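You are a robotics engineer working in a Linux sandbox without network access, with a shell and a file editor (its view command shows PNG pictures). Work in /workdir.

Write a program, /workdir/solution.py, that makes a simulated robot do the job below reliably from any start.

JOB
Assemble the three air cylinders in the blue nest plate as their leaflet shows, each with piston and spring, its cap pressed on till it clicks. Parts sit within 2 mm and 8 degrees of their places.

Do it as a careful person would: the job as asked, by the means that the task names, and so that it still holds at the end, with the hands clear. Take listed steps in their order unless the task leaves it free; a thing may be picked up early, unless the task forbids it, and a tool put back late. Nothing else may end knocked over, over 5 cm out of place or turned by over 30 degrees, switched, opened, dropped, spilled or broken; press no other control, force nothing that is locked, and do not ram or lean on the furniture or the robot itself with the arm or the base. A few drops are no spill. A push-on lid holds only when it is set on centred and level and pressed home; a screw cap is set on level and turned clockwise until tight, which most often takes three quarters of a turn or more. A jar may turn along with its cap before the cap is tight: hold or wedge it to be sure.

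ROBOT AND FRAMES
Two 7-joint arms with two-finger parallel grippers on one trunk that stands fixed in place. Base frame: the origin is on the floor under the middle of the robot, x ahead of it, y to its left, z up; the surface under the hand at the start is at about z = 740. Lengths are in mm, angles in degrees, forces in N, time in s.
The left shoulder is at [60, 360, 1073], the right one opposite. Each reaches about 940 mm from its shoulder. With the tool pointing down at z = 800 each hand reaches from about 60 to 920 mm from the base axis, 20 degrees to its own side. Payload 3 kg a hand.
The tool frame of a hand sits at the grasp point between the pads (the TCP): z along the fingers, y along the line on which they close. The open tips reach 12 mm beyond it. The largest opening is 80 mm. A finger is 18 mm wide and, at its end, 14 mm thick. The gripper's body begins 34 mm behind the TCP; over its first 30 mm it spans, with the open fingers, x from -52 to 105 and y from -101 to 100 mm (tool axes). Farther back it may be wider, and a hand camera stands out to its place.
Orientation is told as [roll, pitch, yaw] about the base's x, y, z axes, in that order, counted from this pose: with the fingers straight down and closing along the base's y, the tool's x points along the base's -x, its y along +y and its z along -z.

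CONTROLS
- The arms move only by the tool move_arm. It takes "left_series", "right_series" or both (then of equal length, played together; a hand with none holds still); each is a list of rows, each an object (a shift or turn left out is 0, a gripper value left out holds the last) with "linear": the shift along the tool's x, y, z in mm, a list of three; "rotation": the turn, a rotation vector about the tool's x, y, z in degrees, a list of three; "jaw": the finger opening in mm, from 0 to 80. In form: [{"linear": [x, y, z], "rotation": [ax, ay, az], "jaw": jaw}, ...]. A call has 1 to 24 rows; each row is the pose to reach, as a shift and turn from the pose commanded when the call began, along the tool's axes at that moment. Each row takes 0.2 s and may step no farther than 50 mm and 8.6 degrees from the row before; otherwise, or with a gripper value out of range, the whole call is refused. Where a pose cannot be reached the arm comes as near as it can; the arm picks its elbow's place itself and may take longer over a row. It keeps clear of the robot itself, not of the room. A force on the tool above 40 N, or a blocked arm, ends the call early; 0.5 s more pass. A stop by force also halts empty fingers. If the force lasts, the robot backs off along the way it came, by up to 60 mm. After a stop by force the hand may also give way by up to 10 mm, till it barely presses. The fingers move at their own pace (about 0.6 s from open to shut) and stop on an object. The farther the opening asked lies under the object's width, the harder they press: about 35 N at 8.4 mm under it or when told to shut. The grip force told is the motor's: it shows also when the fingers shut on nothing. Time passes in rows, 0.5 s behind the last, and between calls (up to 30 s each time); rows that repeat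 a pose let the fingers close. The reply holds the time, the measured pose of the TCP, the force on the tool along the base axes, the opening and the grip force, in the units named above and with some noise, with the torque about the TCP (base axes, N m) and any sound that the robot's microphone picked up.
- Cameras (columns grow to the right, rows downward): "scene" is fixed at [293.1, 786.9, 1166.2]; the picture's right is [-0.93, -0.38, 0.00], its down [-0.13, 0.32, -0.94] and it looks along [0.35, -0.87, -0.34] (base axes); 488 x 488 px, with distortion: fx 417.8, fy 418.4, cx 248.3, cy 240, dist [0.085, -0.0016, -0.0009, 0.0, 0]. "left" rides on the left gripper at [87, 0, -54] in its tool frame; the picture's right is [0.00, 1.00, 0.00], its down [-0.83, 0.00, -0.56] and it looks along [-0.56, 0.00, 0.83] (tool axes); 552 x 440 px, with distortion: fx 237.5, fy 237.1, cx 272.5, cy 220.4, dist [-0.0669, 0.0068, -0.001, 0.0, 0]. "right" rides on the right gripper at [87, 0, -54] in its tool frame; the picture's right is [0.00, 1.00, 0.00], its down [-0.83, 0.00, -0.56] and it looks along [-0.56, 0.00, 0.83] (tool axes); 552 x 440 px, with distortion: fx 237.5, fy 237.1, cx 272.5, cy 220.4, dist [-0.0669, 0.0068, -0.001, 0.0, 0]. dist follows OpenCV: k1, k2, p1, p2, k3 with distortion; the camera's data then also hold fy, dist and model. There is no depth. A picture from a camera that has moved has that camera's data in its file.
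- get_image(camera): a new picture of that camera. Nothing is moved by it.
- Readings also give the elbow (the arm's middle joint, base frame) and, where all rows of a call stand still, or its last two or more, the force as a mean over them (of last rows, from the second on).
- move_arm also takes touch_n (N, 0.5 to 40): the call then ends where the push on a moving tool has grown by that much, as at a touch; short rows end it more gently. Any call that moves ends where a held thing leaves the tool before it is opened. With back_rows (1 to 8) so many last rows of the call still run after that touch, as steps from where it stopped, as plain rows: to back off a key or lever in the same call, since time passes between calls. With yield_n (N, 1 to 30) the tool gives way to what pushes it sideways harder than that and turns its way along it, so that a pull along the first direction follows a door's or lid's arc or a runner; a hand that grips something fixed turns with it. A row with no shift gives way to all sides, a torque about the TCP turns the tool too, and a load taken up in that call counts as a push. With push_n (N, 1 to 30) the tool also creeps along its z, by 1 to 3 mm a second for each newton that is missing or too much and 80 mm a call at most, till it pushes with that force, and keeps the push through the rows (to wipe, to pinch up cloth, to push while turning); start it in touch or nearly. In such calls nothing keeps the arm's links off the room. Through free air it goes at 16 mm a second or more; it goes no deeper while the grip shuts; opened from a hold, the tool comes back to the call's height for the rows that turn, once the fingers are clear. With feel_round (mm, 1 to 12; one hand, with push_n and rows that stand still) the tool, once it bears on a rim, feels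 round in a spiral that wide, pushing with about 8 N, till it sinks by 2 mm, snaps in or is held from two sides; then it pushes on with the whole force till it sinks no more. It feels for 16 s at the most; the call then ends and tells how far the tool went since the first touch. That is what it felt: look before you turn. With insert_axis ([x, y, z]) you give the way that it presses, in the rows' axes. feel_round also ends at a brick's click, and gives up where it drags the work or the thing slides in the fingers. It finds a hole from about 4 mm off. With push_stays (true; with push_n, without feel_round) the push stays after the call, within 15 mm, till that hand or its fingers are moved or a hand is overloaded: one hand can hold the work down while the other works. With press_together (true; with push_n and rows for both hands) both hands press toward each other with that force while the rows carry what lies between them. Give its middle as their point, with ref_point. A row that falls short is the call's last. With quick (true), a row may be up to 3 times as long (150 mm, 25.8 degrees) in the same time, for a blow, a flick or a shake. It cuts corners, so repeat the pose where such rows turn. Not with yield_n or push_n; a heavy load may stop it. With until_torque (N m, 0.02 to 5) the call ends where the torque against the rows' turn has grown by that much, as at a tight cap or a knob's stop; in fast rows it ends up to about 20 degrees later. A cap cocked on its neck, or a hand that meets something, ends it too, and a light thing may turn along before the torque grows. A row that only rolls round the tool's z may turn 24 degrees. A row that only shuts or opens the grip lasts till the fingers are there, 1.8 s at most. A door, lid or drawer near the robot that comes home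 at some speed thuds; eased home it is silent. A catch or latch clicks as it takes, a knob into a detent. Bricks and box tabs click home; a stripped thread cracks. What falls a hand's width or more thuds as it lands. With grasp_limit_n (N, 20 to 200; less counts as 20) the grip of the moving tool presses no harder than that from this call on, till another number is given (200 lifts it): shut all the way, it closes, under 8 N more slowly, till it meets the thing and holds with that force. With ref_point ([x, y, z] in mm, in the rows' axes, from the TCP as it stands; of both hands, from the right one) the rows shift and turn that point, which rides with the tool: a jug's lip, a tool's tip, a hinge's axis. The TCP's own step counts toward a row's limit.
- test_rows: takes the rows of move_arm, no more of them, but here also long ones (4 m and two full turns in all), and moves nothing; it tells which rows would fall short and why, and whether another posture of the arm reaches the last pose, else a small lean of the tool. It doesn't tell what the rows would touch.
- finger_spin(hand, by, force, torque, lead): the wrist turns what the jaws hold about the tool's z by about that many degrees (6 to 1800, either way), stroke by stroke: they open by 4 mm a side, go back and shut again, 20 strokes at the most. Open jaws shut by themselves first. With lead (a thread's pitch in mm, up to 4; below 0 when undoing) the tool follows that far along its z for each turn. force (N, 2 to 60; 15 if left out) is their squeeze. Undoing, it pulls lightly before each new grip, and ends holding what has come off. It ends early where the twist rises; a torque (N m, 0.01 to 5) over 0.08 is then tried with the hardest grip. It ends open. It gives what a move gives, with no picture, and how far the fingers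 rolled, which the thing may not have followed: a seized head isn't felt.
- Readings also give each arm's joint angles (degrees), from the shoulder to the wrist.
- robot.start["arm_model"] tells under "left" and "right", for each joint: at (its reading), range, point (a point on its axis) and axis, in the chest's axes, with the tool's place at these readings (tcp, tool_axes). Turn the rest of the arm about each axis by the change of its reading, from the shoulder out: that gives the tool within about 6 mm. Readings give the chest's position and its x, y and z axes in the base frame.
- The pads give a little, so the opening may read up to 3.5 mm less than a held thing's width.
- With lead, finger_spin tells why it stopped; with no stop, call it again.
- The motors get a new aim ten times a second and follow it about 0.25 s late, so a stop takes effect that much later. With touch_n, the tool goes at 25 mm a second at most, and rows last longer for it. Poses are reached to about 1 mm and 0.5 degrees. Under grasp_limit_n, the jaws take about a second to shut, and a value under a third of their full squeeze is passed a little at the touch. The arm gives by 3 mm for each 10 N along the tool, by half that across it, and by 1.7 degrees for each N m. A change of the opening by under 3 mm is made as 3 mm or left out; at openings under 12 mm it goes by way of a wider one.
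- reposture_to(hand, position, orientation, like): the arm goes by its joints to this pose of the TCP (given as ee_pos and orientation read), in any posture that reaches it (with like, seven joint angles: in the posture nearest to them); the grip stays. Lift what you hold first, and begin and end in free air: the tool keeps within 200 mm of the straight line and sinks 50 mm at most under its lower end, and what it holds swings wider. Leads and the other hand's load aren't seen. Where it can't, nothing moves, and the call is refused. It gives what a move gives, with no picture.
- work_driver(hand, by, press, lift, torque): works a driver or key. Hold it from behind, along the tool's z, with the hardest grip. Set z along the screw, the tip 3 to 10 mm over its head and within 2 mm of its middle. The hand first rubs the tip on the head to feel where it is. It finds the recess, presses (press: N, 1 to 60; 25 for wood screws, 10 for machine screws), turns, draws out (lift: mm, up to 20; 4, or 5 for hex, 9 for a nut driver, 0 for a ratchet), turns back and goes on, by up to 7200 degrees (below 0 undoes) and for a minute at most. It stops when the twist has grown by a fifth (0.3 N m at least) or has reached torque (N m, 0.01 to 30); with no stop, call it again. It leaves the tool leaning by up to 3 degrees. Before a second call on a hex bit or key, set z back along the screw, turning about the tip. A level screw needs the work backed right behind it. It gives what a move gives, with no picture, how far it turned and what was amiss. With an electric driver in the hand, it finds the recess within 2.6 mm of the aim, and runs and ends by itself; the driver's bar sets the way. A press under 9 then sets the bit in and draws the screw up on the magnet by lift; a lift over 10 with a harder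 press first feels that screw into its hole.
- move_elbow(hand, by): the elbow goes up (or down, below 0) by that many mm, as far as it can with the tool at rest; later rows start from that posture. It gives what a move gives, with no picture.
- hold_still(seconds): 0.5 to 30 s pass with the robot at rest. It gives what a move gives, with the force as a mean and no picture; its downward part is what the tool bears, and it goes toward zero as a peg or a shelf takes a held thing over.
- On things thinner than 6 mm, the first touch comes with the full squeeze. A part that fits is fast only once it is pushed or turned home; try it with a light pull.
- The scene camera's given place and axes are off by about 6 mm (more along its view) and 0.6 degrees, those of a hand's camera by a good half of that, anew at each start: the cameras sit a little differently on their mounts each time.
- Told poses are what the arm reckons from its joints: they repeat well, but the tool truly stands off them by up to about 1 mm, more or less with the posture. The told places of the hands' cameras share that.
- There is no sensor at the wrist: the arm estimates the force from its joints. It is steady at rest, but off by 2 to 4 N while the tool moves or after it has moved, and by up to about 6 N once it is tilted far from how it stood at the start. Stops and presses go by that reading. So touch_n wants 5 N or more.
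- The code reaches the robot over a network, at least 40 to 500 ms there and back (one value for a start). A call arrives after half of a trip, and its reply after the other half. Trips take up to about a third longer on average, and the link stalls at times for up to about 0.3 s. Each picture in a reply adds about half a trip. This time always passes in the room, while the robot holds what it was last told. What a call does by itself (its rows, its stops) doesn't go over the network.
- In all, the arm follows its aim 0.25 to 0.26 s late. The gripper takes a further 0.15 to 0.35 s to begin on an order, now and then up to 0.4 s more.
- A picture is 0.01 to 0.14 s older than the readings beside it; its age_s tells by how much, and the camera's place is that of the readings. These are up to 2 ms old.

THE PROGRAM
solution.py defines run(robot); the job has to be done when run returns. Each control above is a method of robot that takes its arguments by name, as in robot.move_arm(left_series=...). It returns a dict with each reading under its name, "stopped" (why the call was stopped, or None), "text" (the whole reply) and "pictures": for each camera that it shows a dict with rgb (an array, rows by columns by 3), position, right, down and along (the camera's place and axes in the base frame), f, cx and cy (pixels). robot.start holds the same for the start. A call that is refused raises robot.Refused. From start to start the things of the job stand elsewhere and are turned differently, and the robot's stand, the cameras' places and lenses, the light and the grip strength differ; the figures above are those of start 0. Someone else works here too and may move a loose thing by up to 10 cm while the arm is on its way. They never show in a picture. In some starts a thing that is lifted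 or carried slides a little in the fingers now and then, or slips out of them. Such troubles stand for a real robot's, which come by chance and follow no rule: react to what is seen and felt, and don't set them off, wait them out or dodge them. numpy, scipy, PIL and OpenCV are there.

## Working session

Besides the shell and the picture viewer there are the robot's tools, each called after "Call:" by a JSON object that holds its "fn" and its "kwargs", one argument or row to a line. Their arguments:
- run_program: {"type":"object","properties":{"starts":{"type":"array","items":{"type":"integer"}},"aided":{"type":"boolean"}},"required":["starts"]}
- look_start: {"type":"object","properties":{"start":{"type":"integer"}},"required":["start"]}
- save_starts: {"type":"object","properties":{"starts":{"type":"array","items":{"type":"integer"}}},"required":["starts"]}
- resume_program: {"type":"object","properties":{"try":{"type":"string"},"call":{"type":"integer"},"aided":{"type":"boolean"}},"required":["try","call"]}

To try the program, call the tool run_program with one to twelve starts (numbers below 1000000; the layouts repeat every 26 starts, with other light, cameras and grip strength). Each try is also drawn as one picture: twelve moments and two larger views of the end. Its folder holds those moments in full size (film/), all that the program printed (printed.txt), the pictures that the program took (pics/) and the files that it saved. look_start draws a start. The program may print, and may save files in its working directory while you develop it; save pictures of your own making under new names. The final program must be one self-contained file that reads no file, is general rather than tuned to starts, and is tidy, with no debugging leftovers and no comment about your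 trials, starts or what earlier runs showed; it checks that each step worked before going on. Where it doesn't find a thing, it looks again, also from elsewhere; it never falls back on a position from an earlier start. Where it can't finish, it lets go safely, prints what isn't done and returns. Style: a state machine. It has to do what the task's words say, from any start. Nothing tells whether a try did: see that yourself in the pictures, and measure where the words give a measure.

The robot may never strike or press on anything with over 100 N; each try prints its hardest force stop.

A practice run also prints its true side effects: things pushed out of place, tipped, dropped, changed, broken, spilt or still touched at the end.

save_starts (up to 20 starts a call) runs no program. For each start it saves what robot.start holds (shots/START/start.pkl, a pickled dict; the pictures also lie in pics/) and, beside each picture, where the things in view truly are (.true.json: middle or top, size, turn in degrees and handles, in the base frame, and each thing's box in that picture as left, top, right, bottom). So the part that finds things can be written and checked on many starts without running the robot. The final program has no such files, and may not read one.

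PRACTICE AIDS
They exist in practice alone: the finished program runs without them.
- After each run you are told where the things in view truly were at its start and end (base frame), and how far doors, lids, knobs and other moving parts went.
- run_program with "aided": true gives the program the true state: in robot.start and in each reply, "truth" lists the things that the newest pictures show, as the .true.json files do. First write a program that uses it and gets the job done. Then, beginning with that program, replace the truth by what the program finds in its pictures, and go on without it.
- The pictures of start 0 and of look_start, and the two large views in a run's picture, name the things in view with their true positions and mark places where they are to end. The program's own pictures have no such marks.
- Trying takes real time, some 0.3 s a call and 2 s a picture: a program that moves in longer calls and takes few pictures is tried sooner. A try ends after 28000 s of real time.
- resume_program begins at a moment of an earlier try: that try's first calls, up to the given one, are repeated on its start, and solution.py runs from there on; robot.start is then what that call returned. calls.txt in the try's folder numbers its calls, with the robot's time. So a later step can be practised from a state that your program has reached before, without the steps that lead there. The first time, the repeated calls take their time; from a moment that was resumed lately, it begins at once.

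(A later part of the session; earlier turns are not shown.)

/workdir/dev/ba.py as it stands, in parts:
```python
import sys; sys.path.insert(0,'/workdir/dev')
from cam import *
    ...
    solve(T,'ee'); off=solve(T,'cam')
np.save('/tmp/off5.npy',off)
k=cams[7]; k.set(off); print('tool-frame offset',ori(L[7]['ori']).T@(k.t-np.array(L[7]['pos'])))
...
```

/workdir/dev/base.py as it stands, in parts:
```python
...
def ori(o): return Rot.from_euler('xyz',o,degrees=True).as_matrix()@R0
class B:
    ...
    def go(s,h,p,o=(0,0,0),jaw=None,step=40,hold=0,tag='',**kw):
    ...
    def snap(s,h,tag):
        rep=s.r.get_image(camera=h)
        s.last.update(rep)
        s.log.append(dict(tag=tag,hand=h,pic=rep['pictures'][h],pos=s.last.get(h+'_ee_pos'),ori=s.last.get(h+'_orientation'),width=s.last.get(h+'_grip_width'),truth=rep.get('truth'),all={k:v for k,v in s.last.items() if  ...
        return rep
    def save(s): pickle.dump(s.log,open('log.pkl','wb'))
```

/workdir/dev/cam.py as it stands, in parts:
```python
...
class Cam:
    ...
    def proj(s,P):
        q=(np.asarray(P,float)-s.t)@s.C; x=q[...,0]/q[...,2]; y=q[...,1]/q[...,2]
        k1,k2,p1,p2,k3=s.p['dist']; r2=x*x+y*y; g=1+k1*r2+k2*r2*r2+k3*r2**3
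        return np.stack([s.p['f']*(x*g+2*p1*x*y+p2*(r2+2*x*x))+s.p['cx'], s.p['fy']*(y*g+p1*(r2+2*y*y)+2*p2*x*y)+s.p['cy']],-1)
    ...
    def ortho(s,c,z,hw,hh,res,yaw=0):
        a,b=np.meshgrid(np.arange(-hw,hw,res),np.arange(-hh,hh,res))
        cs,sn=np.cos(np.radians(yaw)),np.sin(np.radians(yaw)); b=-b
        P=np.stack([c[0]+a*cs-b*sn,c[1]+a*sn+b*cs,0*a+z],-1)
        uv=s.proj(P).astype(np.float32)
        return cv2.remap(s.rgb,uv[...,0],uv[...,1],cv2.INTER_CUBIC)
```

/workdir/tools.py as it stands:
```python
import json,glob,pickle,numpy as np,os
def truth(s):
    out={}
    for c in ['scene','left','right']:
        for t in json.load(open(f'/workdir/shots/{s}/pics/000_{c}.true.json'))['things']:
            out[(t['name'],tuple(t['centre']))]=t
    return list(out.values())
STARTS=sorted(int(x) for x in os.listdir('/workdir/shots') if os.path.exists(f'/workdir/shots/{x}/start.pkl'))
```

View /tmp/a.png

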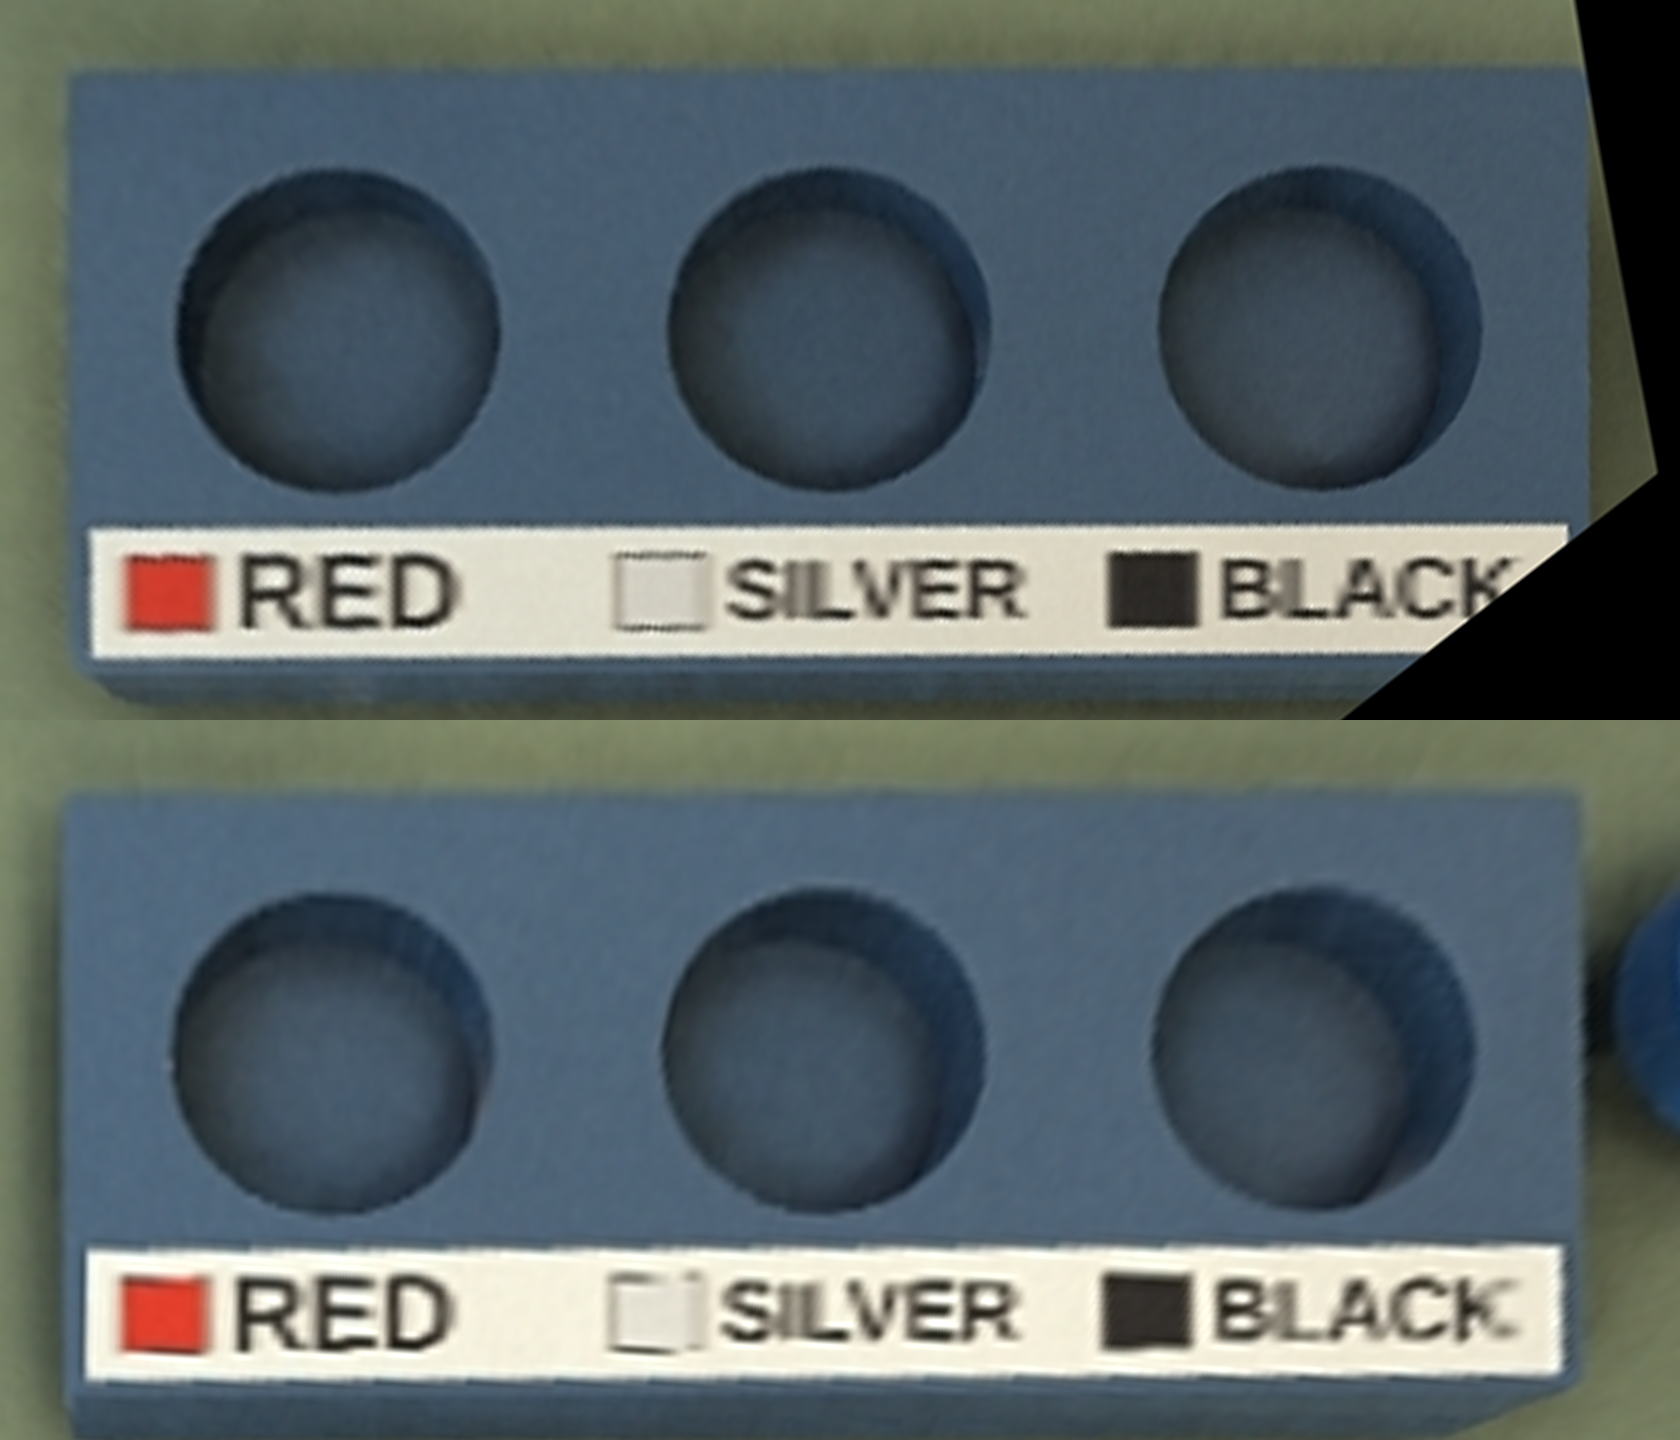

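```bash
cd /workdir; cat > dev/m1.py <<'E'
import sys; sys.path.insert(0,'/workdir/dev')
from cam import *
import pickle
L=pickle.load(open('runs/004_start5/log.pkl','rb'))
off=np.load('/tmp/off5.npy')
D={l['tag']:Cam(l['pic'],off) for l in L}
def tile(tag,c,z,hw=25):
    im=D[tag].ortho(c,z-.95,hw,hw,hw/200).copy()
    for k in range(-hw,hw+1,5):
        u=int(200+k*200/hw); cv2.line(im,(u,0),(u,6),(255,255,0),1); cv2.line(im,(0,u),(6,u),(255,255,0),1)
    cv2.putText(im,tag,(10,390),0,.5,(255,255,0)); return im
def side(tag,c,hw=25):
    k=D[tag]; d=np.array([c[0],c[1]])-k.t[:2]; d/=np.linalg.norm(d); e=np.array([d[1],-d[0]])
    a,b=np.meshgrid(np.arange(-hw,hw,hw/200),np.arange(-hw,hw,hw/200))
    P=np.stack([c[0]+a*e[0],c[1]+a*e[1],739.05+hw*.7-b],-1); uv=k.proj(P).astype(np.float32)
    return cv2.remap(k.rgb,uv[...,0],uv[...,1],cv2.INTER_CUBIC)
r1=[tile('redtop',(612,404),765),tile('blacktop',(383,430),765),tile('silvertop',(705,206),765),tile('captop',(496,109),752)]
r2=[tile('whitetop',(384,249),745,15),tile('whitetop',(384,249),778,15),tile('silvertop',(665,257),778,15),tile('springtop',(448,249),751.5,15)]
r3=[side('white795',(384,249)),side('brass795',(665,257)),side('spring795',(448,249),15),side('red795',(612,404),30)]
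cv2.imwrite('/tmp/a.png',np.vstack([np.hstack(r) for r in (r1,r2,r3)])[...,::-1])
E
python3 dev/m1.py
```

```text
(no output)
```

View /tmp/a.png

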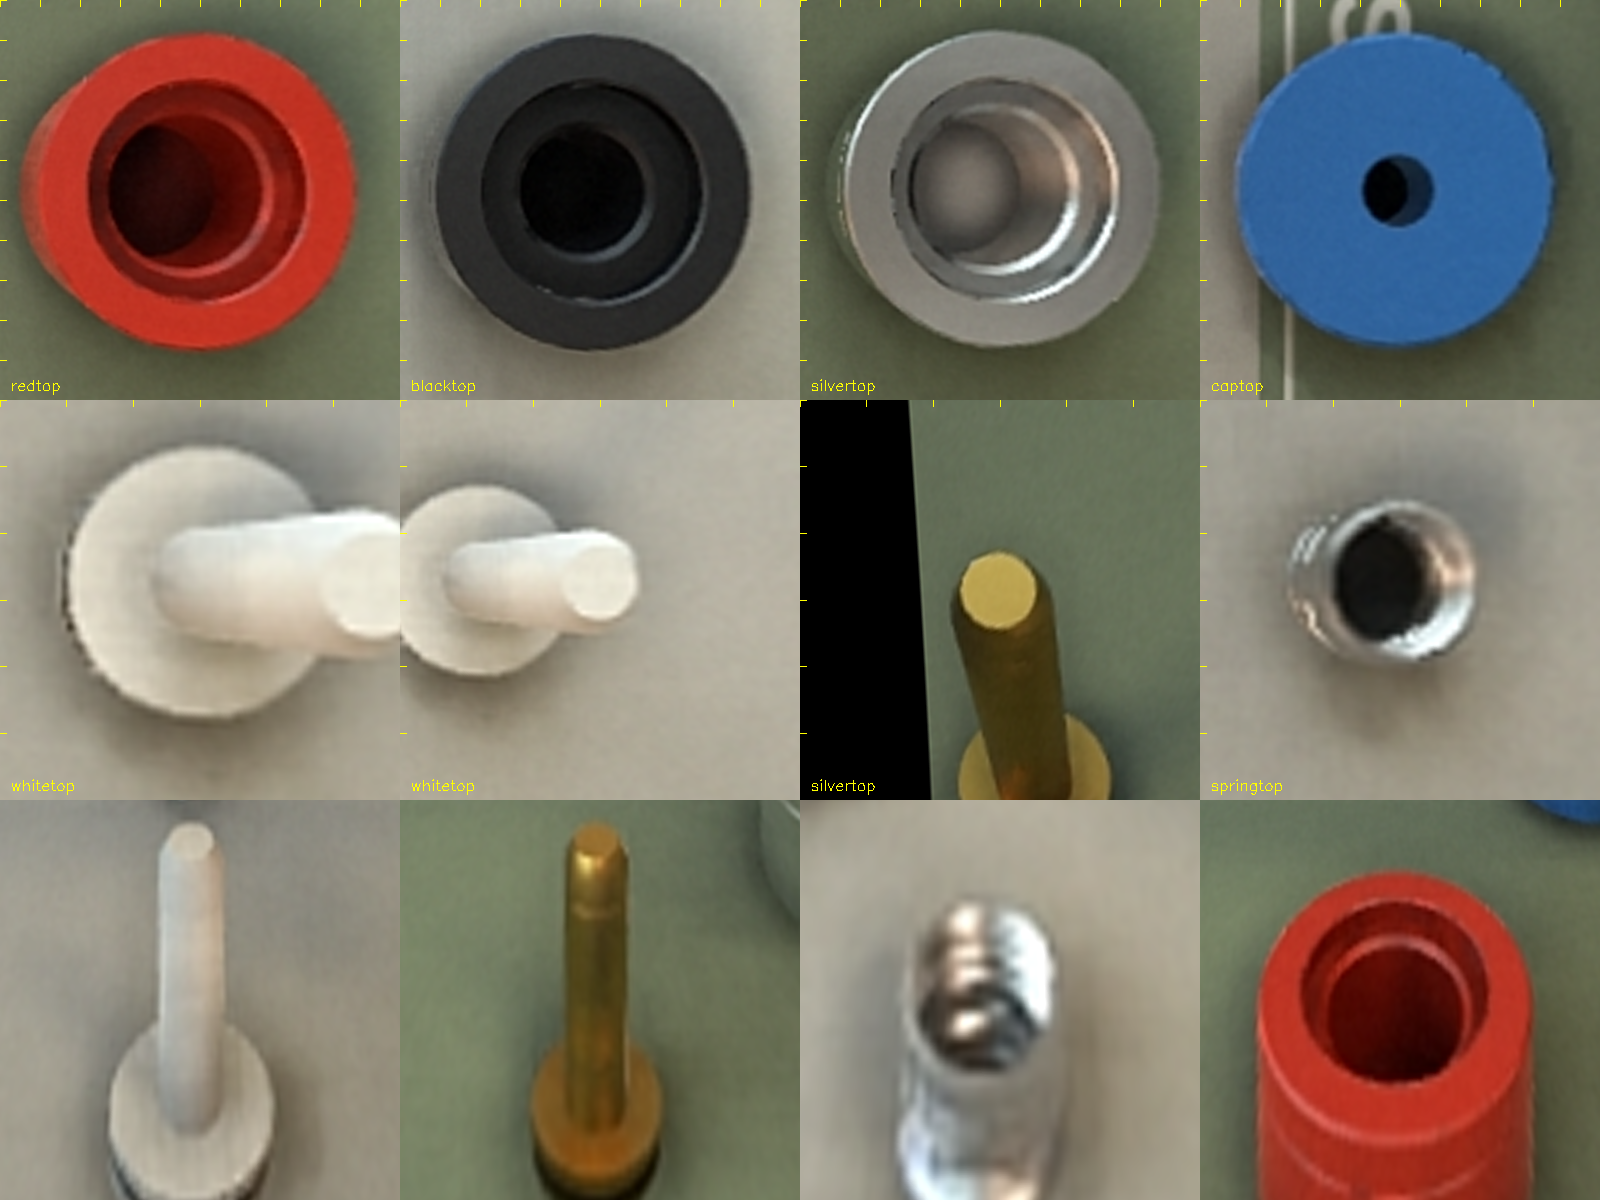

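```bash
cd /workdir; cat dev/base.py > solution.py; cat >> solution.py <<'E'
def run(robot):
    b=B(robot)
    def test(h,p,o=(0,0,0)):
        p0,Rc=b.cmd[h]; R=ori(o)
        d=Rc.T@(np.array(p)-p0); w=Rot.from_matrix(Rc.T@R).as_rotvec(degrees=True)
        return robot.test_rows(**{h+'_series':[dict(linear=d.tolist(),rotation=w.tolist())]})
    b.go('right',[400,-450,1000])
    b.go('left',[550,200,900])
    print(test('left',[700,200,760]))
    print(test('left',[900,-200,760]))
    print(test('left',[700,200,760],(0,0,150)))
    print(test('left',[700,200,760],(0,0,-150)))
    for z in (753,850,900):
      for ang in (0,-25,-50,-65):
        for r in (760,780,800,820,840):
            p=[60+r*np.cos(np.radians(ang)),360+r*np.sin(np.radians(ang)),z]
            print(z,ang,r,test('left',p)['text'][:110].replace('\n',' '))
E
```

```text
(no output)
```

Call:
{"fn": "run_program", "kwargs": {
  "starts": [5],
  "aided": true
}}

```text
start 5: the program ran to its end; ended at 8 s after 66 calls; force stops 0; side effects: none; picture: runs/006_start5/film.png
truly, at the start (base frame, mm): blue nest plate middle [578.0, 190.0, 749.0], turned -90.0 degrees; red cylinder housing middle [612.0, 404.0, 752.0], turned -70.0 degrees; white piston middle [384.0, 249.0, 759.0], turned 123.0 degrees; return spring middle [521.0, 33.0, 746.0], turned 128.0 degrees; silver cylinder housing middle [705.0, 206.0, 752.0], turned -88.0 degrees; white piston middle [700.0, 40.0, 759.0], turned 10.0 degrees; return spring middle [480.0, 273.0, 746.0], turned -117.0 degrees; black cylinder housing middle [383.0, 430.0, 752.0], turned 151.0 degrees; small brass piston middle [665.0, 257.0, 759.0], turned -38.0 degrees; return spring middle [448.0, 249.0, 746.0], turned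 99.0 degrees; blue end cap middle [496.0, 109.0, 746.0], turned -138.0 degrees; blue end cap middle [693.0, 350.0, 746.0], turned -88.0 degrees; blue end cap middle [623.0, -25.0, 746.0], turned -126.0 degrees; solenoid coil middle [592.0, 555.0, 754.0], turned -85.0 degrees
truly, at the end (base frame, mm): blue nest plate middle [578.0, 190.0, 749.0], turned -90.0 degrees; red cylinder housing middle [612.0, 404.0, 752.0], turned -70.0 degrees; white piston middle [384.0, 249.0, 759.0], turned 123.0 degrees; return spring middle [521.0, 33.0, 746.0], turned 128.0 degrees; silver cylinder housing middle [705.0, 206.0, 752.0], turned -88.0 degrees; white piston middle [700.0, 40.0, 759.0], turned 10.0 degrees; return spring middle [480.0, 273.0, 746.0], turned -117.0 degrees; black cylinder housing middle [383.0, 430.0, 752.0], turned 151.0 degrees; small brass piston middle [665.0, 257.0, 759.0], turned -38.0 degrees; return spring middle [448.0, 249.0, 746.0], turned 99.0 degrees; blue end cap middle [496.0, 109.0, 746.0], turned -138.0 degrees; blue end cap middle [693.0, 350.0, 746.0], turned -88.0 degrees; blue end cap middle [623.0, -25.0, 746.0], turned -126.0 degrees; air cylinder leaflet middle [896.0, 126.0, 873.0], turned -90.0 degrees; solenoid coil middle [592.0, 555.0, 754.0], turned -85.0 degrees; yellow coil cap middle [648.0, 555.0, 747.0], turned 90.0 degrees
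0 left hand would fall short: row 1 (row 1: the arm is stretched; short by 15.0 mm and 0.0 degrees; no clear pos
850 -50 840 left hand would fall short: row 1 (row 1: the arm is stretched; short by 40.0 mm and 0.0 degrees; no clear pos
850 -65 760 left hand would fall short: row 1 (row 1: the arm would meet the other arm; short by 29.0 mm and 0.0 degrees; 
850 -65 780 left hand would fall short: row 1 (row 1: the arm would meet the other arm; short by 49.0 mm and 0.0 degrees; 
850 -65 800 left hand would fall short: row 1 (row 1: the arm would meet the other arm; short by 67.0 mm and 0.0 degrees; 
850 -65 820 left hand would fall short: row 1 (row 1: the arm would meet the other arm; short by 83.0 mm and 0.0 degrees; 
850 -65 840 left hand would fall short: row 1 (row 1: the arm would meet the other arm; short by 97.0 mm and 0.0 degrees; 
900 0 760 every row is in reach
900 0 780 every row is in reach
900 0 800 every row is in reach
900 0 820 left hand would fall short: row 1 (row 1: the arm is stretched; short by 15.0 mm and 0.0 degrees; no clear pos
900 0 840 left hand would fall short: row 1 (row 1: the arm is stretched; short by 37.0 mm and 0.0 degrees; no clear pos
900 -25 760 every row is in reach
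900 -25 780 every row is in reach
900 -25 800 every row is in reach
900 -25 820 left hand would fall short: row 1 (row 1: the arm is stretched; short by 13.0 mm and 0.0 degrees; no clear pos
900 -25 840 left hand would fall short: row 1 (row 1: the arm is stretched; short by 34.0 mm and 0.0 degrees; no clear pos
900 -50 760 every row is in reach
900 -50 780 every row is in reach
900 -50 800 every row is in reach
900 -50 820 left hand would fall short: row 1 (row 1: the arm is stretched; short by 17.0 mm and 0.0 degrees; no clear pos
900 -50 840 left hand would fall short: row 1 (row 1: the arm is stretched; short by 40.0 mm and 0.0 degrees; no clear pos
900 -65 760 left hand would fall short: row 1 (row 1: the arm would meet the other arm; short by 30.0 mm and 0.0 degrees; 
900 -65 780 left hand would fall short: row 1 (row 1: the arm would meet the other arm; short by 51.0 mm and 0.0 degrees; 
900 -65 800 left hand would fall short: row 1 (row 1: the arm would meet the other arm; short by 67.0 mm and 0.0 degrees; 
900 -65 820 left hand would fall short: row 1 (row 1: the arm would meet the other arm; short by 82.0 mm and 0.0 degrees; 
900 -65 840 left hand would fall short: row 1 (row 1: the arm would meet the other arm; short by 97.0 mm and 0.0 degrees;
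```

```bash
cd /workdir; head -6 runs/006_start5/printed.txt | cut -c1-700; grep '^753' runs/006_start5/printed.txt | cut -c1-100 | head -15
```

```text
 r [ 399.4 -449.5 1000.4] err [-0.6  0.5  0.4] [0.3 0.  0.1] F [-0.8, 0.6, 0.4] w 80.0 0.1 t 2.6  
 l [549.6 199.7 899.7] err [-0.4 -0.3 -0.3] [ 0.1  0.1 -0. ] F [0.2, 1.5, 0.5] w 80.0 0.0 t 4.3  
{'stopped': None, 'text': 'every row is in reach', 'every row is in reach': '', 'truth': [{'name': 'blue nest plate', 'centre': [578.0, 190.0, 749.0], 'size': [192.0, 76.0, 18.0], 'yaw': -90.0, 'tilt': 0, 'foot_top_z': [740.0, 758.0]}, {'name': 'red cylinder housing', 'centre': [612.0, 404.0, 752.0], 'size': [40.0, 40.0, 25.0], 'yaw': -70.0, 'tilt': 0, 'foot_top_z': [740.0, 765.0]}, {'name': 'white piston', 'centre': [384.0, 249.0, 759.0], 'size': [20.0, 20.0, 38.0], 'yaw': 123.0, 'tilt': 0, 'foot_top_z': [740.0, 778.0]}, {'name': 'return spring', 'centre': [521.0, 33.0, 746.0], 'size': [13.0, 13.0, 12.0], 'yaw': 128.0, 'tilt': 0, 'foot_top_z': [740.0, 751.0]}, {'name': 'silver cylinder hous
{'stopped': None, 'text': 'left hand would fall short: row 1 (row 1: the arm is stretched; short by 221.0 mm and 0.0 degrees; no clear posture reaches the last pose from here)', 'left hand would fall short': 'row 1 (row 1: the arm is stretched; short by 221.0 mm and 0.0 degrees; no clear posture reaches the last pose from here)', 'truth': [{'name': 'blue nest plate', 'centre': [578.0, 190.0, 749.0], 'size': [192.0, 76.0, 18.0], 'yaw': -90.0, 'tilt': 0, 'foot_top_z': [740.0, 758.0]}, {'name': 'red cylinder housing', 'centre': [612.0, 404.0, 752.0], 'size': [40.0, 40.0, 25.0], 'yaw': -70.0, 'tilt': 0, 'foot_top_z': [740.0, 765.0]}, {'name': 'white piston', 'centre': [384.0, 249.0, 759.0], 'siz
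{'stopped': None, 'text': 'left hand would fall short: row 1 (row 1: joint 7 at its end (1 is at the shoulder); short by 10.0 mm and 7.0 degrees; another posture of the arm reaches the last pose)', 'left hand would fall short': 'row 1 (row 1: joint 7 at its end (1 is at the shoulder); short by 10.0 mm and 7.0 degrees; another posture of the arm reaches the last pose)', 'truth': [{'name': 'blue nest plate', 'centre': [578.0, 190.0, 749.0], 'size': [192.0, 76.0, 18.0], 'yaw': -90.0, 'tilt': 0, 'foot_top_z': [740.0, 758.0]}, {'name': 'red cylinder housing', 'centre': [612.0, 404.0, 752.0], 'size': [40.0, 40.0, 25.0], 'yaw': -70.0, 'tilt': 0, 'foot_top_z': [740.0, 765.0]}, {'name': 'white piston
{'stopped': None, 'text': 'every row is in reach', 'every row is in reach': '', 'truth': [{'name': 'blue nest plate', 'centre': [578.0, 190.0, 749.0], 'size': [192.0, 76.0, 18.0], 'yaw': -90.0, 'tilt': 0, 'foot_top_z': [740.0, 758.0]}, {'name': 'red cylinder housing', 'centre': [612.0, 404.0, 752.0], 'size': [40.0, 40.0, 25.0], 'yaw': -70.0, 'tilt': 0, 'foot_top_z': [740.0, 765.0]}, {'name': 'white piston', 'centre': [384.0, 249.0, 759.0], 'size': [20.0, 20.0, 38.0], 'yaw': 123.0, 'tilt': 0, 'foot_top_z': [740.0, 778.0]}, {'name': 'return spring', 'centre': [521.0, 33.0, 746.0], 'size': [13.0, 13.0, 12.0], 'yaw': 128.0, 'tilt': 0, 'foot_top_z': [740.0, 751.0]}, {'name': 'silver cylinder hous
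753 0 760 every row is in reach
753 0 780 every row is in reach
753 0 800 every row is in reach
753 0 820 left hand would fall short: row 1 (row 1: the arm is stretched; short by 25.0 mm and 0.0 d
753 0 840 left hand would fall short: row 1 (row 1: the arm is stretched; short by 46.0 mm and 0.0 d
753 -25 760 every row is in reach
753 -25 780 every row is in reach
753 -25 800 every row is in reach
753 -25 820 left hand would fall short: row 1 (row 1: the arm is stretched; short by 23.0 mm and 0.0
753 -25 840 left hand would fall short: row 1 (row 1: the arm is stretched; short by 44.0 mm and 0.0
753 -50 760 every row is in reach
753 -50 780 every row is in reach
753 -50 800 every row is in reach
753 -50 820 left hand would fall short: row 1 (row 1: the arm is stretched; short by 26.0 mm and 0.0
753 -50 840 left hand would fall short: row 1 (row 1: the arm is stretched; short by 51.0 mm and 0.0
```

```bash
cd /workdir; python3 - <<'E'
from tools import *
SH={'L':np.array([60,360]),'R':np.array([60,-360])}
for s in STARTS:
    T=truth(s)
    p=[t for t in T if 'nest' in t['name']][0]
    parts=[t for t in T if any(k in t['name'] for k in ['housing','piston','spring','end cap'])]
    a=np.radians(p['yaw']); u=np.array([np.cos(a),np.sin(a)]); v=np.array([-u[1],u[0]]); c=np.array(p['centre'][:2])
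    pk=[c+5*v+k*62*u for k in (-1,0,1)]
    dp={h:max(np.linalg.norm(q-SH[h]) for q in pk) for h in SH}
    out=[]
    gaps=[]
    for t in parts:
        q=np.array(t['centre'][:2]); d={h:np.linalg.norm(q-SH[h]) for h in SH}
        l=np.array([abs((q-c)@u)-96,abs((q-c)@v)-38]); gaps.append(np.linalg.norm(np.maximum(l,0))-t['size'][0]/2)
        if min(d.values())>770: out.append((t['name'][:9],q.tolist(),int(d['L']),int(d['R'])))
    P=np.array([t['centre'][:2] for t in parts]); r=np.array([t['size'][0]/2 for t in parts])
    D=np.linalg.norm(P[:,None]-P[None],axis=2)-r[:,None]-r[None]+1e3*np.eye(12)
    print(s,'plate L%d R%d'%(dp['L'],dp['R']),'gap plate %.0f parts %.0f'%(min(gaps),D.min()),out)
E
```

```text
0 plate L886 R610 gap plate 65 parts 37 []
1 plate L636 R495 gap plate 77 parts 40 []
2 plate L661 R985 gap plate 131 parts 41 []
4 plate L700 R607 gap plate 58 parts 27 [('return sp', [791.0, 118.0], 770, 873)]
5 plate L572 R805 gap plate 24 parts 27 []
6 plate L595 R819 gap plate 24 parts 34 [('silver cy', [823.0, 256.0], 770, 980)]
7 plate L571 R757 gap plate 56 parts 28 [('return sp', [776.0, 7.0], 798, 804)]
8 plate L556 R660 gap plate 35 parts 37 []
9 plate L640 R712 gap plate 32 parts 25 [('black cyl', [837.0, 257.0], 783, 992), ('small bra', [836.0, -121.0], 912, 811), ('blue end ', [818.0, 2.0], 838, 840)]
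10 plate L605 R727 gap plate 34 parts 44 []
11 plate L613 R726 gap plate 45 parts 26 []
12 plate L593 R692 gap plate 24 parts 39 []
14 plate L659 R629 gap plate 35 parts 24 [('black cyl', [797.0, 121.0], 774, 880), ('return sp', [846.0, -180.0], 953, 806), ('blue end ', [775.0, 41.0], 782, 819)]
15 plate L680 R876 gap plate 27 parts 36 [('white pis', [839.0, -1.0], 858, 857)]
16 plate L456 R702 gap plate 69 parts 27 []
17 plate L427 R705 gap plate 50 parts 37 []
18 plate L541 R545 gap plate 44 parts 35 []
19 plate L722 R711 gap plate 35 parts 30 [('blue end ', [764.0, -7.0], 793, 787)]
20 plate L507 R843 gap plate 22 parts 21 []
21 plate L681 R681 gap plate 24 parts 26 [('red cylin', [806.0, 63.0], 802, 857), ('blue end ', [803.0, -58.0], 852, 802)]
22 plate L654 R691 gap plate 31 parts 43 []
23 plate L671 R837 gap plate 25 parts 32 [('return sp', [839.0, 115.0], 816, 912), ('small bra', [856.0, 166.0], 819, 954), ('return sp', [787.0, 33.0], 797, 826)]
24 plate L651 R540 gap plate 29 parts 31 [('blue end ', [801.0, -118.0], 881, 779)]
25 plate L424 R707 gap plate 79 parts 18 []
29 plate L638 R712 gap plate 36 parts 33 [('blue end ', [765.0, 34.0], 776, 807), ('blue end ', [848.0, 122.0], 823, 923)]
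```

```bash
cd /workdir; cat dev/base.py > solution.py; cat >> solution.py <<'E'
SH={'left':np.array([60,360.]),'right':np.array([60,-360.])}
PARK={'left':[330,560,960],'right':[330,-560,960]}
def run(robot):
    b=B(robot); b.show=lambda *a,**k:None
    known={}
    def upd(rep):
        pass
    things=[]
    b.go('right',[450,-380,960])
    for h,ys in (('left',(470,300,130)),('right',(-40,-210,-380))):
        for i,y in enumerate(ys):
            for x in (450,600,750)[::1 if i%2==0 else -1]:
                b.go(h,[x,y,890]); rep=b.snap(h,'survey')
                for t in rep['truth']:
                    if not any(t['name']==u['name'] and t['centre']==u['centre'] for u in things): things.append(t)
        b.go(h,PARK[h])
    plate=[t for t in things if 'nest' in t['name']][-1]
    parts=[t for t in things if any(k in t['name'] for k in ['housing','piston','spring','end cap'])]
    for h in ('left','right'):
        def near(t): return np.linalg.norm(np.array(t['centre'][:2])-SH[h])
        def other(t): return np.linalg.norm(np.array(t['centre'][:2])-SH[h]*[1,-1])
        c=np.array(plate['centre'][:2])
        if near(plate)<740:
            for yaw,z,dx in ((0,860,0),(75,850,20),(0,815,30),(-75,850,20)):
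                a=np.radians(yaw); q=c+dx*np.array([np.cos(a),np.sin(a)])
                b.go(h,[*q,z],(0,0,yaw)); b.snap(h,'cal')
        for t in parts:
            if near(t)>other(t): continue
            c=np.array(t['centre'][:2]); d=c-SH[h]; a=np.arctan2(d[1],d[0]); u=d/np.linalg.norm(d)
            for dx,z in ((45,815),(-25,805)):
                dx=min(dx,785-near(t),(800-c[0])/u[0] if c[0]>740 else 100)
                if z==805 and dx<-25: dx-=30
                b.go(h,[*(c+dx*u),z],(0,0,np.degrees(a))); b.snap(h,'close '+t['name'])
        b.go(h,PARK[h])
    b.save()
E
```

```text
(no output)
```

Call:
{"fn": "run_program", "kwargs": {
  "starts": [26,27,28,30,32,35,40,41,42,46,49,39],
  "aided": true
}}

```text
start 26: the program ran to its end; ended at 106 s after 97 calls; force stops 0; side effects: none; picture: runs/007_start26/film.png
truly, at the start (base frame, mm): blue nest plate middle [646.0, -231.0, 749.0], turned -80.0 degrees; red cylinder housing middle [684.0, 152.0, 752.0], turned 7.0 degrees; white piston middle [741.0, 188.0, 759.0], turned -95.0 degrees; return spring middle [722.0, 23.0, 746.0], turned 34.0 degrees; silver cylinder housing middle [605.0, 121.0, 752.0], turned -64.0 degrees; white piston middle [745.0, -138.0, 759.0], turned -69.0 degrees; return spring middle [507.0, -54.0, 746.0], turned 155.0 degrees; black cylinder housing middle [619.0, 293.0, 752.0], turned 151.0 degrees; small brass piston middle [646.0, -50.0, 759.0], turned -3.0 degrees; return spring middle [642.0, 62.0, 746.0], turned -55.0 degrees; blue end cap middle [579.0, -39.0, 746.0], turned 163.0 degrees; blue end cap middle [727.0, -62.0, 746.0], turned -36.0 degrees; blue end cap middle [580.0, 45.0, 746.0], turned -82.0 degrees; solenoid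 coil middle [642.0, 356.0, 754.0], turned -85.0 degrees; brass thumb nut middle [578.0, 415.0, 747.0], turned 90.0 degrees; solenoid coil middle [642.0, 414.0, 754.0], turned -102.0 degrees
truly, at the end (base frame, mm): blue nest plate middle [646.0, -231.0, 749.0], turned -80.0 degrees; red cylinder housing middle [684.0, 152.0, 752.0], turned 7.0 degrees; white piston middle [741.0, 188.0, 759.0], turned -95.0 degrees; return spring middle [722.0, 23.0, 746.0], turned 34.0 degrees; silver cylinder housing middle [605.0, 121.0, 752.0], turned -64.0 degrees; white piston middle [745.0, -138.0, 759.0], turned -69.0 degrees; return spring middle [507.0, -54.0, 746.0], turned 155.0 degrees; small brass piston middle [646.0, -50.0, 759.0], turned -3.0 degrees; return spring middle [642.0, 62.0, 746.0], turned -55.0 degrees; blue end cap middle [579.0, -39.0, 746.0], turned 163.0 degrees; blue end cap middle [727.0, -62.0, 746.0], turned -36.0 degrees; blue end cap middle [580.0, 45.0, 746.0], turned -82.0 degrees

start 27: the simulator could not run this start; take another

start 28: the simulator could not run this start; take another

start 30: the program ran to its end; ended at 134 s after 105 calls; force stops 0; side effects: none; picture: runs/007_start30/film.png
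truly, at the start (base frame, mm): blue nest plate middle [562.0, -73.0, 749.0], turned 90.0 degrees; red cylinder housing middle [788.0, 420.0, 752.0], turned 63.0 degrees; white piston middle [720.0, 14.0, 759.0], turned 10.0 degrees; return spring middle [765.0, -95.0, 746.0], turned -174.0 degrees; silver cylinder housing middle [427.0, 246.0, 752.0], turned -125.0 degrees; white piston middle [543.0, 91.0, 759.0], turned 48.0 degrees; return spring middle [791.0, 118.0, 746.0], turned 87.0 degrees; black cylinder housing middle [638.0, 400.0, 752.0], turned -105.0 degrees; small brass piston middle [732.0, -30.0, 759.0], turned 37.0 degrees; return spring middle [759.0, 52.0, 746.0], turned 135.0 degrees; blue end cap middle [521.0, 336.0, 746.0], turned 180.0 degrees; blue end cap middle [532.0, 420.0, 746.0], turned -69.0 degrees; blue end cap middle [661.0, 155.0, 746.0], turned -111.0 degrees; solenoid coil middle [642.0, 555.0, 754.0], turned -85.0 degrees; yellow coil cap middle [698.0, 555.0, 747.0], turned 90.0 degrees; pressure gauge middle [763.0, 555.0, 764.0], turned -90.0 degrees
truly, at the end (base frame, mm): blue nest plate middle [562.0, -73.0, 749.0], turned 90.0 degrees; red cylinder housing middle [788.0, 420.0, 752.0], turned 63.0 degrees; white piston middle [720.0, 14.0, 759.0], turned 10.0 degrees; return spring middle [765.0, -95.0, 746.0], turned -174.0 degrees; white piston middle [543.0, 91.0, 759.0], turned 48.0 degrees; return spring middle [791.0, 118.0, 746.0], turned 87.0 degrees; black cylinder housing middle [638.0, 400.0, 752.0], turned -105.0 degrees; small brass piston middle [732.0, -30.0, 759.0], turned 37.0 degrees; return spring middle [759.0, 52.0, 746.0], turned 135.0 degrees; blue end cap middle [521.0, 336.0, 746.0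], turned 180.0 degrees; blue end cap middle [532.0, 420.0, 746.0], turned -69.0 degrees; blue end cap middle [661.0, 155.0, 746.0], turned -111.0 degrees; brass thumb nut middle [578.0, 615.0, 747.0], turned 90.0 degrees; brass thumb nut middle [578.0, 675.0, 747.0], turned 90.0 degrees; solenoid coil middle [642.0, 555.0, 754.0], turned -85.0 degrees; solenoid coil middle [642.0, 614.0, 754.0], turned -102.0 degrees

start 32: the program ran to its end; ended at 106 s after 97 calls; force stops 0; side effects: none; picture: runs/007_start32/film.png
truly, at the start (base frame, mm): blue nest plate middle [595.0, 211.0, 749.0], turned -73.0 degrees; red cylinder housing middle [538.0, -37.0, 752.0], turned 50.0 degrees; white piston middle [732.0, -65.0, 759.0], turned -149.0 degrees; return spring middle [559.0, -164.0, 746.0], turned 158.0 degrees; silver cylinder housing middle [823.0, 256.0, 752.0], turned 98.0 degrees; white piston middle [668.0, -167.0, 759.0], turned -57.0 degrees; return spring middle [699.0, 23.0, 746.0], turned 19.0 degrees; black cylinder housing middle [747.0, 142.0, 752.0], turned 48.0 degrees; small brass piston middle [503.0, 272.0, 759.0], turned 60.0 degrees; return spring middle [603.0, -130.0, 746.0], turned 101.0 degrees; blue end cap middle [645.0, 51.0, 746.0], turned 172.0 degrees; blue end cap middle [551.0, 43.0, 746.0], turned -39.0 degrees; blue end cap middle [638.0, -77.0, 746.0], turned 98.0 degrees; solenoid coil middle [642.0, 506.0, 754.0], turned -85.0 degrees; yellow coil cap middle [698.0, 505.0, 747.0], turned 90.0 degrees; brass thumb nut middle [578.0, 565.0, 747.0], turned 90.0 degrees
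truly, at the end (base frame, mm): blue nest plate middle [595.0, 211.0, 749.0], turned -73.0 degrees; red cylinder housing middle [538.0, -37.0, 752.0], turned 50.0 degrees; white piston middle [732.0, -65.0, 759.0], turned -149.0 degrees; return spring middle [559.0, -164.0, 746.0], turned 158.0 degrees; silver cylinder housing middle [823.0, 256.0, 752.0], turned 98.0 degrees; white piston middle [668.0, -167.0, 759.0], turned -57.0 degrees; return spring middle [699.0, 23.0, 746.0], turned 19.0 degrees; black cylinder housing middle [747.0, 142.0, 752.0], turned 48.0 degrees; small brass piston middle [503.0, 272.0, 759.0], turned 60.0 degrees; return spring middle [603.0, -130.0, 746.0], turned 101.0 degrees; blue end cap middle [645.0, 51.0, 746.0], turned 172.0 degrees; blue end cap middle [551.0, 43.0, 746.0], turned -39.0 degrees; blue end cap middle [638.0, -77.0, 746.0], turned 98.0 degrees; brass thumb nut middle [578.0, 565.0, 747.0], turned 90.0 degrees; brass thumb nut middle [578.0, 625.0, 747.0], turned 90.0 degrees; solenoid coil middle [642.0, 564.0, 754.0], turned -102.0 degrees

start 35: the program ran to its end; ended at 135 s after 105 calls; force stops 0; side effects: none; picture: runs/007_start35/film.png
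truly, at the start (base frame, mm): blue nest plate middle [568.0, 78.0, 749.0], turned 175.0 degrees; red cylinder housing middle [621.0, 164.0, 752.0], turned -103.0 degrees; white piston middle [752.0, 146.0, 759.0], turned 98.0 degrees; return spring middle [771.0, 234.0, 746.0], turned -115.0 degrees; silver cylinder housing middle [707.0, 359.0, 752.0], turned 176.0 degrees; white piston middle [584.0, -113.0, 759.0], turned -47.0 degrees; return spring middle [718.0, -61.0, 746.0], turned 78.0 degrees; black cylinder housing middle [837.0, 257.0, 752.0], turned 44.0 degrees; small brass piston middle [836.0, -121.0, 759.0], turned -15.0 degrees; return spring middle [695.0, -95.0, 746.0], turned -124.0 degrees; blue end cap middle [783.0, 338.0, 746.0], turned -147.0 degrees; blue end cap middle [818.0, 2.0, 746.0], turned 61.0 degrees; blue end cap middle [763.0, 92.0, 746.0], turned 24.0 degrees; solenoid coil middle [692.0, 456.0, 754.0], turned -85.0 degrees; brass thumb nut middle [628.0, 515.0, 747.0], turned 90.0 degrees; solenoid coil middle [692.0, 514.0, 754.0], turned -102.0 degrees
truly, at the end (base frame, mm): blue nest plate middle [568.0, 78.0, 749.0], turned 175.0 degrees; red cylinder housing middle [621.0, 164.0, 752.0], turned -103.0 degrees; white piston middle [752.0, 146.0, 759.0], turned 98.0 degrees; return spring middle [771.0, 234.0, 746.0], turned -115.0 degrees; silver cylinder housing middle [707.0, 359.0, 752.0], turned 176.0 degrees; white piston middle [584.0, -113.0, 759.0], turned -47.0 degrees; return spring middle [718.0, -61.0, 746.0], turned 78.0 degrees; black cylinder housing middle [837.0, 257.0, 752.0], turned 44.0 degrees; small brass piston middle [836.0, -121.0, 759.0], turned -15.0 degrees; return spring middle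 [695.0, -95.0, 746.0], turned -124.0 degrees; blue end cap middle [783.0, 338.0, 746.0], turned -147.0 degrees; blue end cap middle [818.0, 2.0, 746.0], turned 61.0 degrees; blue end cap middle [763.0, 92.0, 746.0], turned 24.0 degrees; brass thumb nut middle [628.0, 575.0, 747.0], turned 90.0 degrees; brass thumb nut middle [628.0, 515.0, 747.0], turned 90.0 degrees; solenoid coil middle [692.0, 576.0, 754.0], turned -82.0 degrees

start 40: the simulator could not run this start; take another

start 41: the program ran to its end; ended at 128 s after 97 calls; force stops 0; side effects: none; picture: runs/007_start41/film.png
truly, at the start (base frame, mm): blue nest plate middle [692.0, 178.0, 749.0], turned -92.0 degrees; red cylinder housing middle [778.0, 354.0, 752.0], turned -72.0 degrees; white piston middle [839.0, -1.0, 759.0], turned -19.0 degrees; return spring middle [739.0, -44.0, 746.0], turned -76.0 degrees; silver cylinder housing middle [709.0, 323.0, 752.0], turned -54.0 degrees; white piston middle [527.0, -62.0, 759.0], turned -63.0 degrees; return spring middle [760.0, 76.0, 746.0], turned -130.0 degrees; black cylinder housing middle [513.0, 168.0, 752.0], turned 21.0 degrees; small brass piston middle [777.0, -144.0, 759.0], turned -30.0 degrees; return spring middle [588.0, 179.0, 746.0], turned 36.0 degrees; blue end cap middle [624.0, 377.0, 746.0], turned 168.0 degrees; blue end cap middle [595.0, 284.0, 746.0], turned -86.0 degrees; blue end cap middle [559.0, 26.0, 746.0], turned -72.0 degrees; solenoid coil middle [692.0, 506.0, 754.0], turned -85.0 degrees; brass thumb nut middle [628.0, 565.0, 747.0], turned 90.0 degrees; solenoid coil middle [692.0, 564.0, 754.0], turned -102.0 degrees
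truly, at the end (base frame, mm): blue nest plate middle [692.0, 178.0, 749.0], turned -92.0 degrees; red cylinder housing middle [778.0, 354.0, 752.0], turned -72.0 degrees; white piston middle [839.0, -1.0, 759.0], turned -19.0 degrees; return spring middle [739.0, -44.0, 746.0], turned -76.0 degrees; silver cylinder housing middle [709.0, 323.0, 752.0], turned -54.0 degrees; white piston middle [527.0, -62.0, 759.0], turned -63.0 degrees; return spring middle [760.0, 76.0, 746.0], turned -130.0 degrees; black cylinder housing middle [513.0, 168.0, 752.0], turned 21.0 degrees; small brass piston middle [777.0, -144.0, 759.0], turned -30.0 degrees; return spring middle [588.0, 179.0, 746.0], turned 36.0 degrees; blue end cap middle [624.0, 377.0, 746.0], turned 168.0 degrees; blue end cap middle [595.0, 284.0, 746.0], turned -86.0 degrees; blue end cap middle [559.0, 26.0, 746.0], turned -72.0 degrees; brass thumb nut middle [628.0, 565.0, 747.0], turned 90.0 degrees; brass thumb nut middle [628.0, 625.0, 747.0], turned 90.0 degrees; solenoid coil middle [692.0, 564.0, 754.0], turned -102.0 degrees

start 42: the program ran to its end; ended at 144 s after 105 calls; force stops 0; side effects: none; picture: runs/007_start42/film.png
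truly, at the start (base frame, mm): blue nest plate middle [437.0, 161.0, 749.0], turned -139.0 degrees; red cylinder housing middle [484.0, 474.0, 752.0], turned 1.0 degrees; white piston middle [722.0, 193.0, 759.0], turned 19.0 degrees; return spring middle [565.0, 349.0, 746.0], turned -149.0 degrees; silver cylinder housing middle [589.0, 284.0, 752.0], turned 89.0 degrees; white piston middle [655.0, 124.0, 759.0], turned -65.0 degrees; return spring middle [577.0, -55.0, 746.0], turned -128.0 degrees; black cylinder housing middle [595.0, 98.0, 752.0], turned 126.0 degrees; small brass piston middle [644.0, 287.0, 759.0], turned 60.0 degrees; return spring middle [722.0, 116.0, 746.0], turned 86.0 degrees; blue end cap middle [741.0, 480.0, 746.0], turned -111.0 degrees; blue end cap middle [422.0, 316.0, 746.0], turned -109.0 degrees; blue end cap middle [626.0, 391.0, 746.0], turned 103.0 degrees; solenoid coil middle [592.0, 556.0, 754.0], turned -85.0 degrees; brass thumb nut middle [528.0, 615.0, 747.0], turned 90.0 degrees; solenoid coil middle [592.0, 614.0, 754.0], turned -102.0 degrees
truly, at the end (base frame, mm): blue nest plate middle [437.0, 161.0, 749.0], turned -139.0 degrees; red cylinder housing middle [484.0, 474.0, 752.0], turned 1.0 degrees; white piston middle [722.0, 193.0, 759.0], turned 19.0 degrees; return spring middle [659.0, 334.0, 746.0], turned -135.0 degrees; silver cylinder housing middle [589.0, 284.0, 752.0], turned 89.0 degrees; white piston middle [655.0, 124.0, 759.0], turned -65.0 degrees; return spring middle [577.0, -55.0, 746.0], turned -128.0 degrees; black cylinder housing middle [595.0, 98.0, 752.0], turned 126.0 degrees; small brass piston middle [644.0, 287.0, 759.0], turned 60.0 degrees; return spring middle [722.0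, 116.0, 746.0], turned 86.0 degrees; blue end cap middle [741.0, 480.0, 746.0], turned -111.0 degrees; blue end cap middle [626.0, 391.0, 746.0], turned 103.0 degrees; solenoid coil middle [592.0, 556.0, 754.0], turned -85.0 degrees; solenoid coil middle [592.0, 614.0, 754.0], turned -102.0 degrees; solenoid coil middle [592.0, 676.0, 754.0], turned -82.0 degrees; yellow coil cap middle [648.0, 555.0, 747.0], turned 90.0 degrees

start 46: the program ran to its end; ended at 136 s after 97 calls; force stops 0; side effects: none; picture: runs/007_start46/film.png
truly, at the start (base frame, mm): blue nest plate middle [557.0, 254.0, 749.0], turned 78.0 degrees; red cylinder housing middle [499.0, 406.0, 752.0], turned -111.0 degrees; white piston middle [670.0, 90.0, 759.0], turned 163.0 degrees; return spring middle [600.0, -28.0, 746.0], turned 147.0 degrees; silver cylinder housing middle [688.0, 252.0, 752.0], turned 153.0 degrees; white piston middle [670.0, 142.0, 759.0], turned -125.0 degrees; return spring middle [608.0, 20.0, 746.0], turned -112.0 degrees; black cylinder housing middle [487.0, 491.0, 752.0], turned -23.0 degrees; small brass piston middle [573.0, 25.0, 759.0], turned 16.0 degrees; return spring middle [641.0, 328.0, 746.0], turned -154.0 degrees; blue end cap middle [681.0, 402.0, 746.0], turned -78.0 degrees; blue end cap middle [687.0, 5.0, 746.0], turned -166.0 degrees; blue end cap middle [450.0, -39.0, 746.0], turned -174.0 degrees; solenoid coil middle [592.0, 556.0, 754.0], turned -85.0 degrees; yellow coil cap middle [648.0, 555.0, 747.0], turned 90.0 degrees; pressure gauge middle [713.0, 555.0, 764.0], turned -90.0 degrees
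truly, at the end (base frame, mm): white piston middle [670.0, 90.0, 759.0], turned 163.0 degrees; return spring middle [600.0, -28.0, 746.0], turned 147.0 degrees; silver cylinder housing middle [688.0, 252.0, 752.0], turned 153.0 degrees; white piston middle [670.0, 142.0, 759.0], turned -125.0 degrees; return spring middle [608.0, 20.0, 746.0], turned -112.0 degrees; small brass piston middle [573.0, 25.0, 759.0], turned 16.0 degrees; blue end cap middle [681.0, 402.0, 746.0], turned -78.0 degrees; blue end cap middle [687.0, 5.0, 746.0], turned -166.0 degrees; pressure gauge middle [713.0, 555.0, 764.0], turned -90.0 degrees; white silencer middle [713.0, 615.0, 768.0], turned 90.0 degrees; drilled parts holder middle [713.0, 615.0, 748.0], turned -90.0 degrees; white silencer middle [713.0, 675.0, 768.0], turned 90.0 degrees

start 49: the program ran to its end; ended at 130 s after 97 calls; force stops 0; side effects: none; picture: runs/007_start49/film.png
truly, at the start (base frame, mm): blue nest plate middle [668.0, 148.0, 749.0], turned -90.0 degrees; red cylinder housing middle [778.0, 138.0, 752.0], turned -126.0 degrees; white piston middle [741.0, 47.0, 759.0], turned -95.0 degrees; return spring middle [839.0, 115.0, 746.0], turned 56.0 degrees; silver cylinder housing middle [686.0, 383.0, 752.0], turned -85.0 degrees; white piston middle [743.0, -66.0, 759.0], turned -84.0 degrees; return spring middle [525.0, -41.0, 746.0], turned -93.0 degrees; black cylinder housing middle [578.0, 475.0, 752.0], turned 131.0 degrees; small brass piston middle [856.0, 166.0, 759.0], turned 105.0 degrees; return spring middle [787.0, 33.0, 746.0], turned 89.0 degrees; blue end cap middle [536.0, 333.0, 746.0], turned 135.0 degrees; blue end cap middle [573.0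, 243.0, 746.0], turned 105.0 degrees; blue end cap middle [814.0, 394.0, 746.0], turned -13.0 degrees; solenoid coil middle [692.0, 555.0, 754.0], turned -85.0 degrees; brass thumb nut middle [628.0, 615.0, 747.0], turned 90.0 degrees; solenoid coil middle [692.0, 614.0, 754.0], turned -102.0 degrees
truly, at the end (base frame, mm): blue nest plate middle [668.0, 148.0, 749.0], turned -90.0 degrees; red cylinder housing middle [778.0, 138.0, 752.0], turned -126.0 degrees; white piston middle [741.0, 47.0, 759.0], turned -95.0 degrees; return spring middle [839.0, 115.0, 746.0], turned 56.0 degrees; silver cylinder housing middle [686.0, 383.0, 752.0], turned -85.0 degrees; white piston middle [743.0, -66.0, 759.0], turned -84.0 degrees; return spring middle [525.0, -41.0, 746.0], turned -93.0 degrees; small brass piston middle [856.0, 166.0, 759.0], turned 105.0 degrees; return spring middle [787.0, 33.0, 746.0], turned 89.0 degrees; blue end cap middle [814.0, 394.0, 746.0], turned -13.0 degrees

start 39: the simulator could not run this start; take another
```

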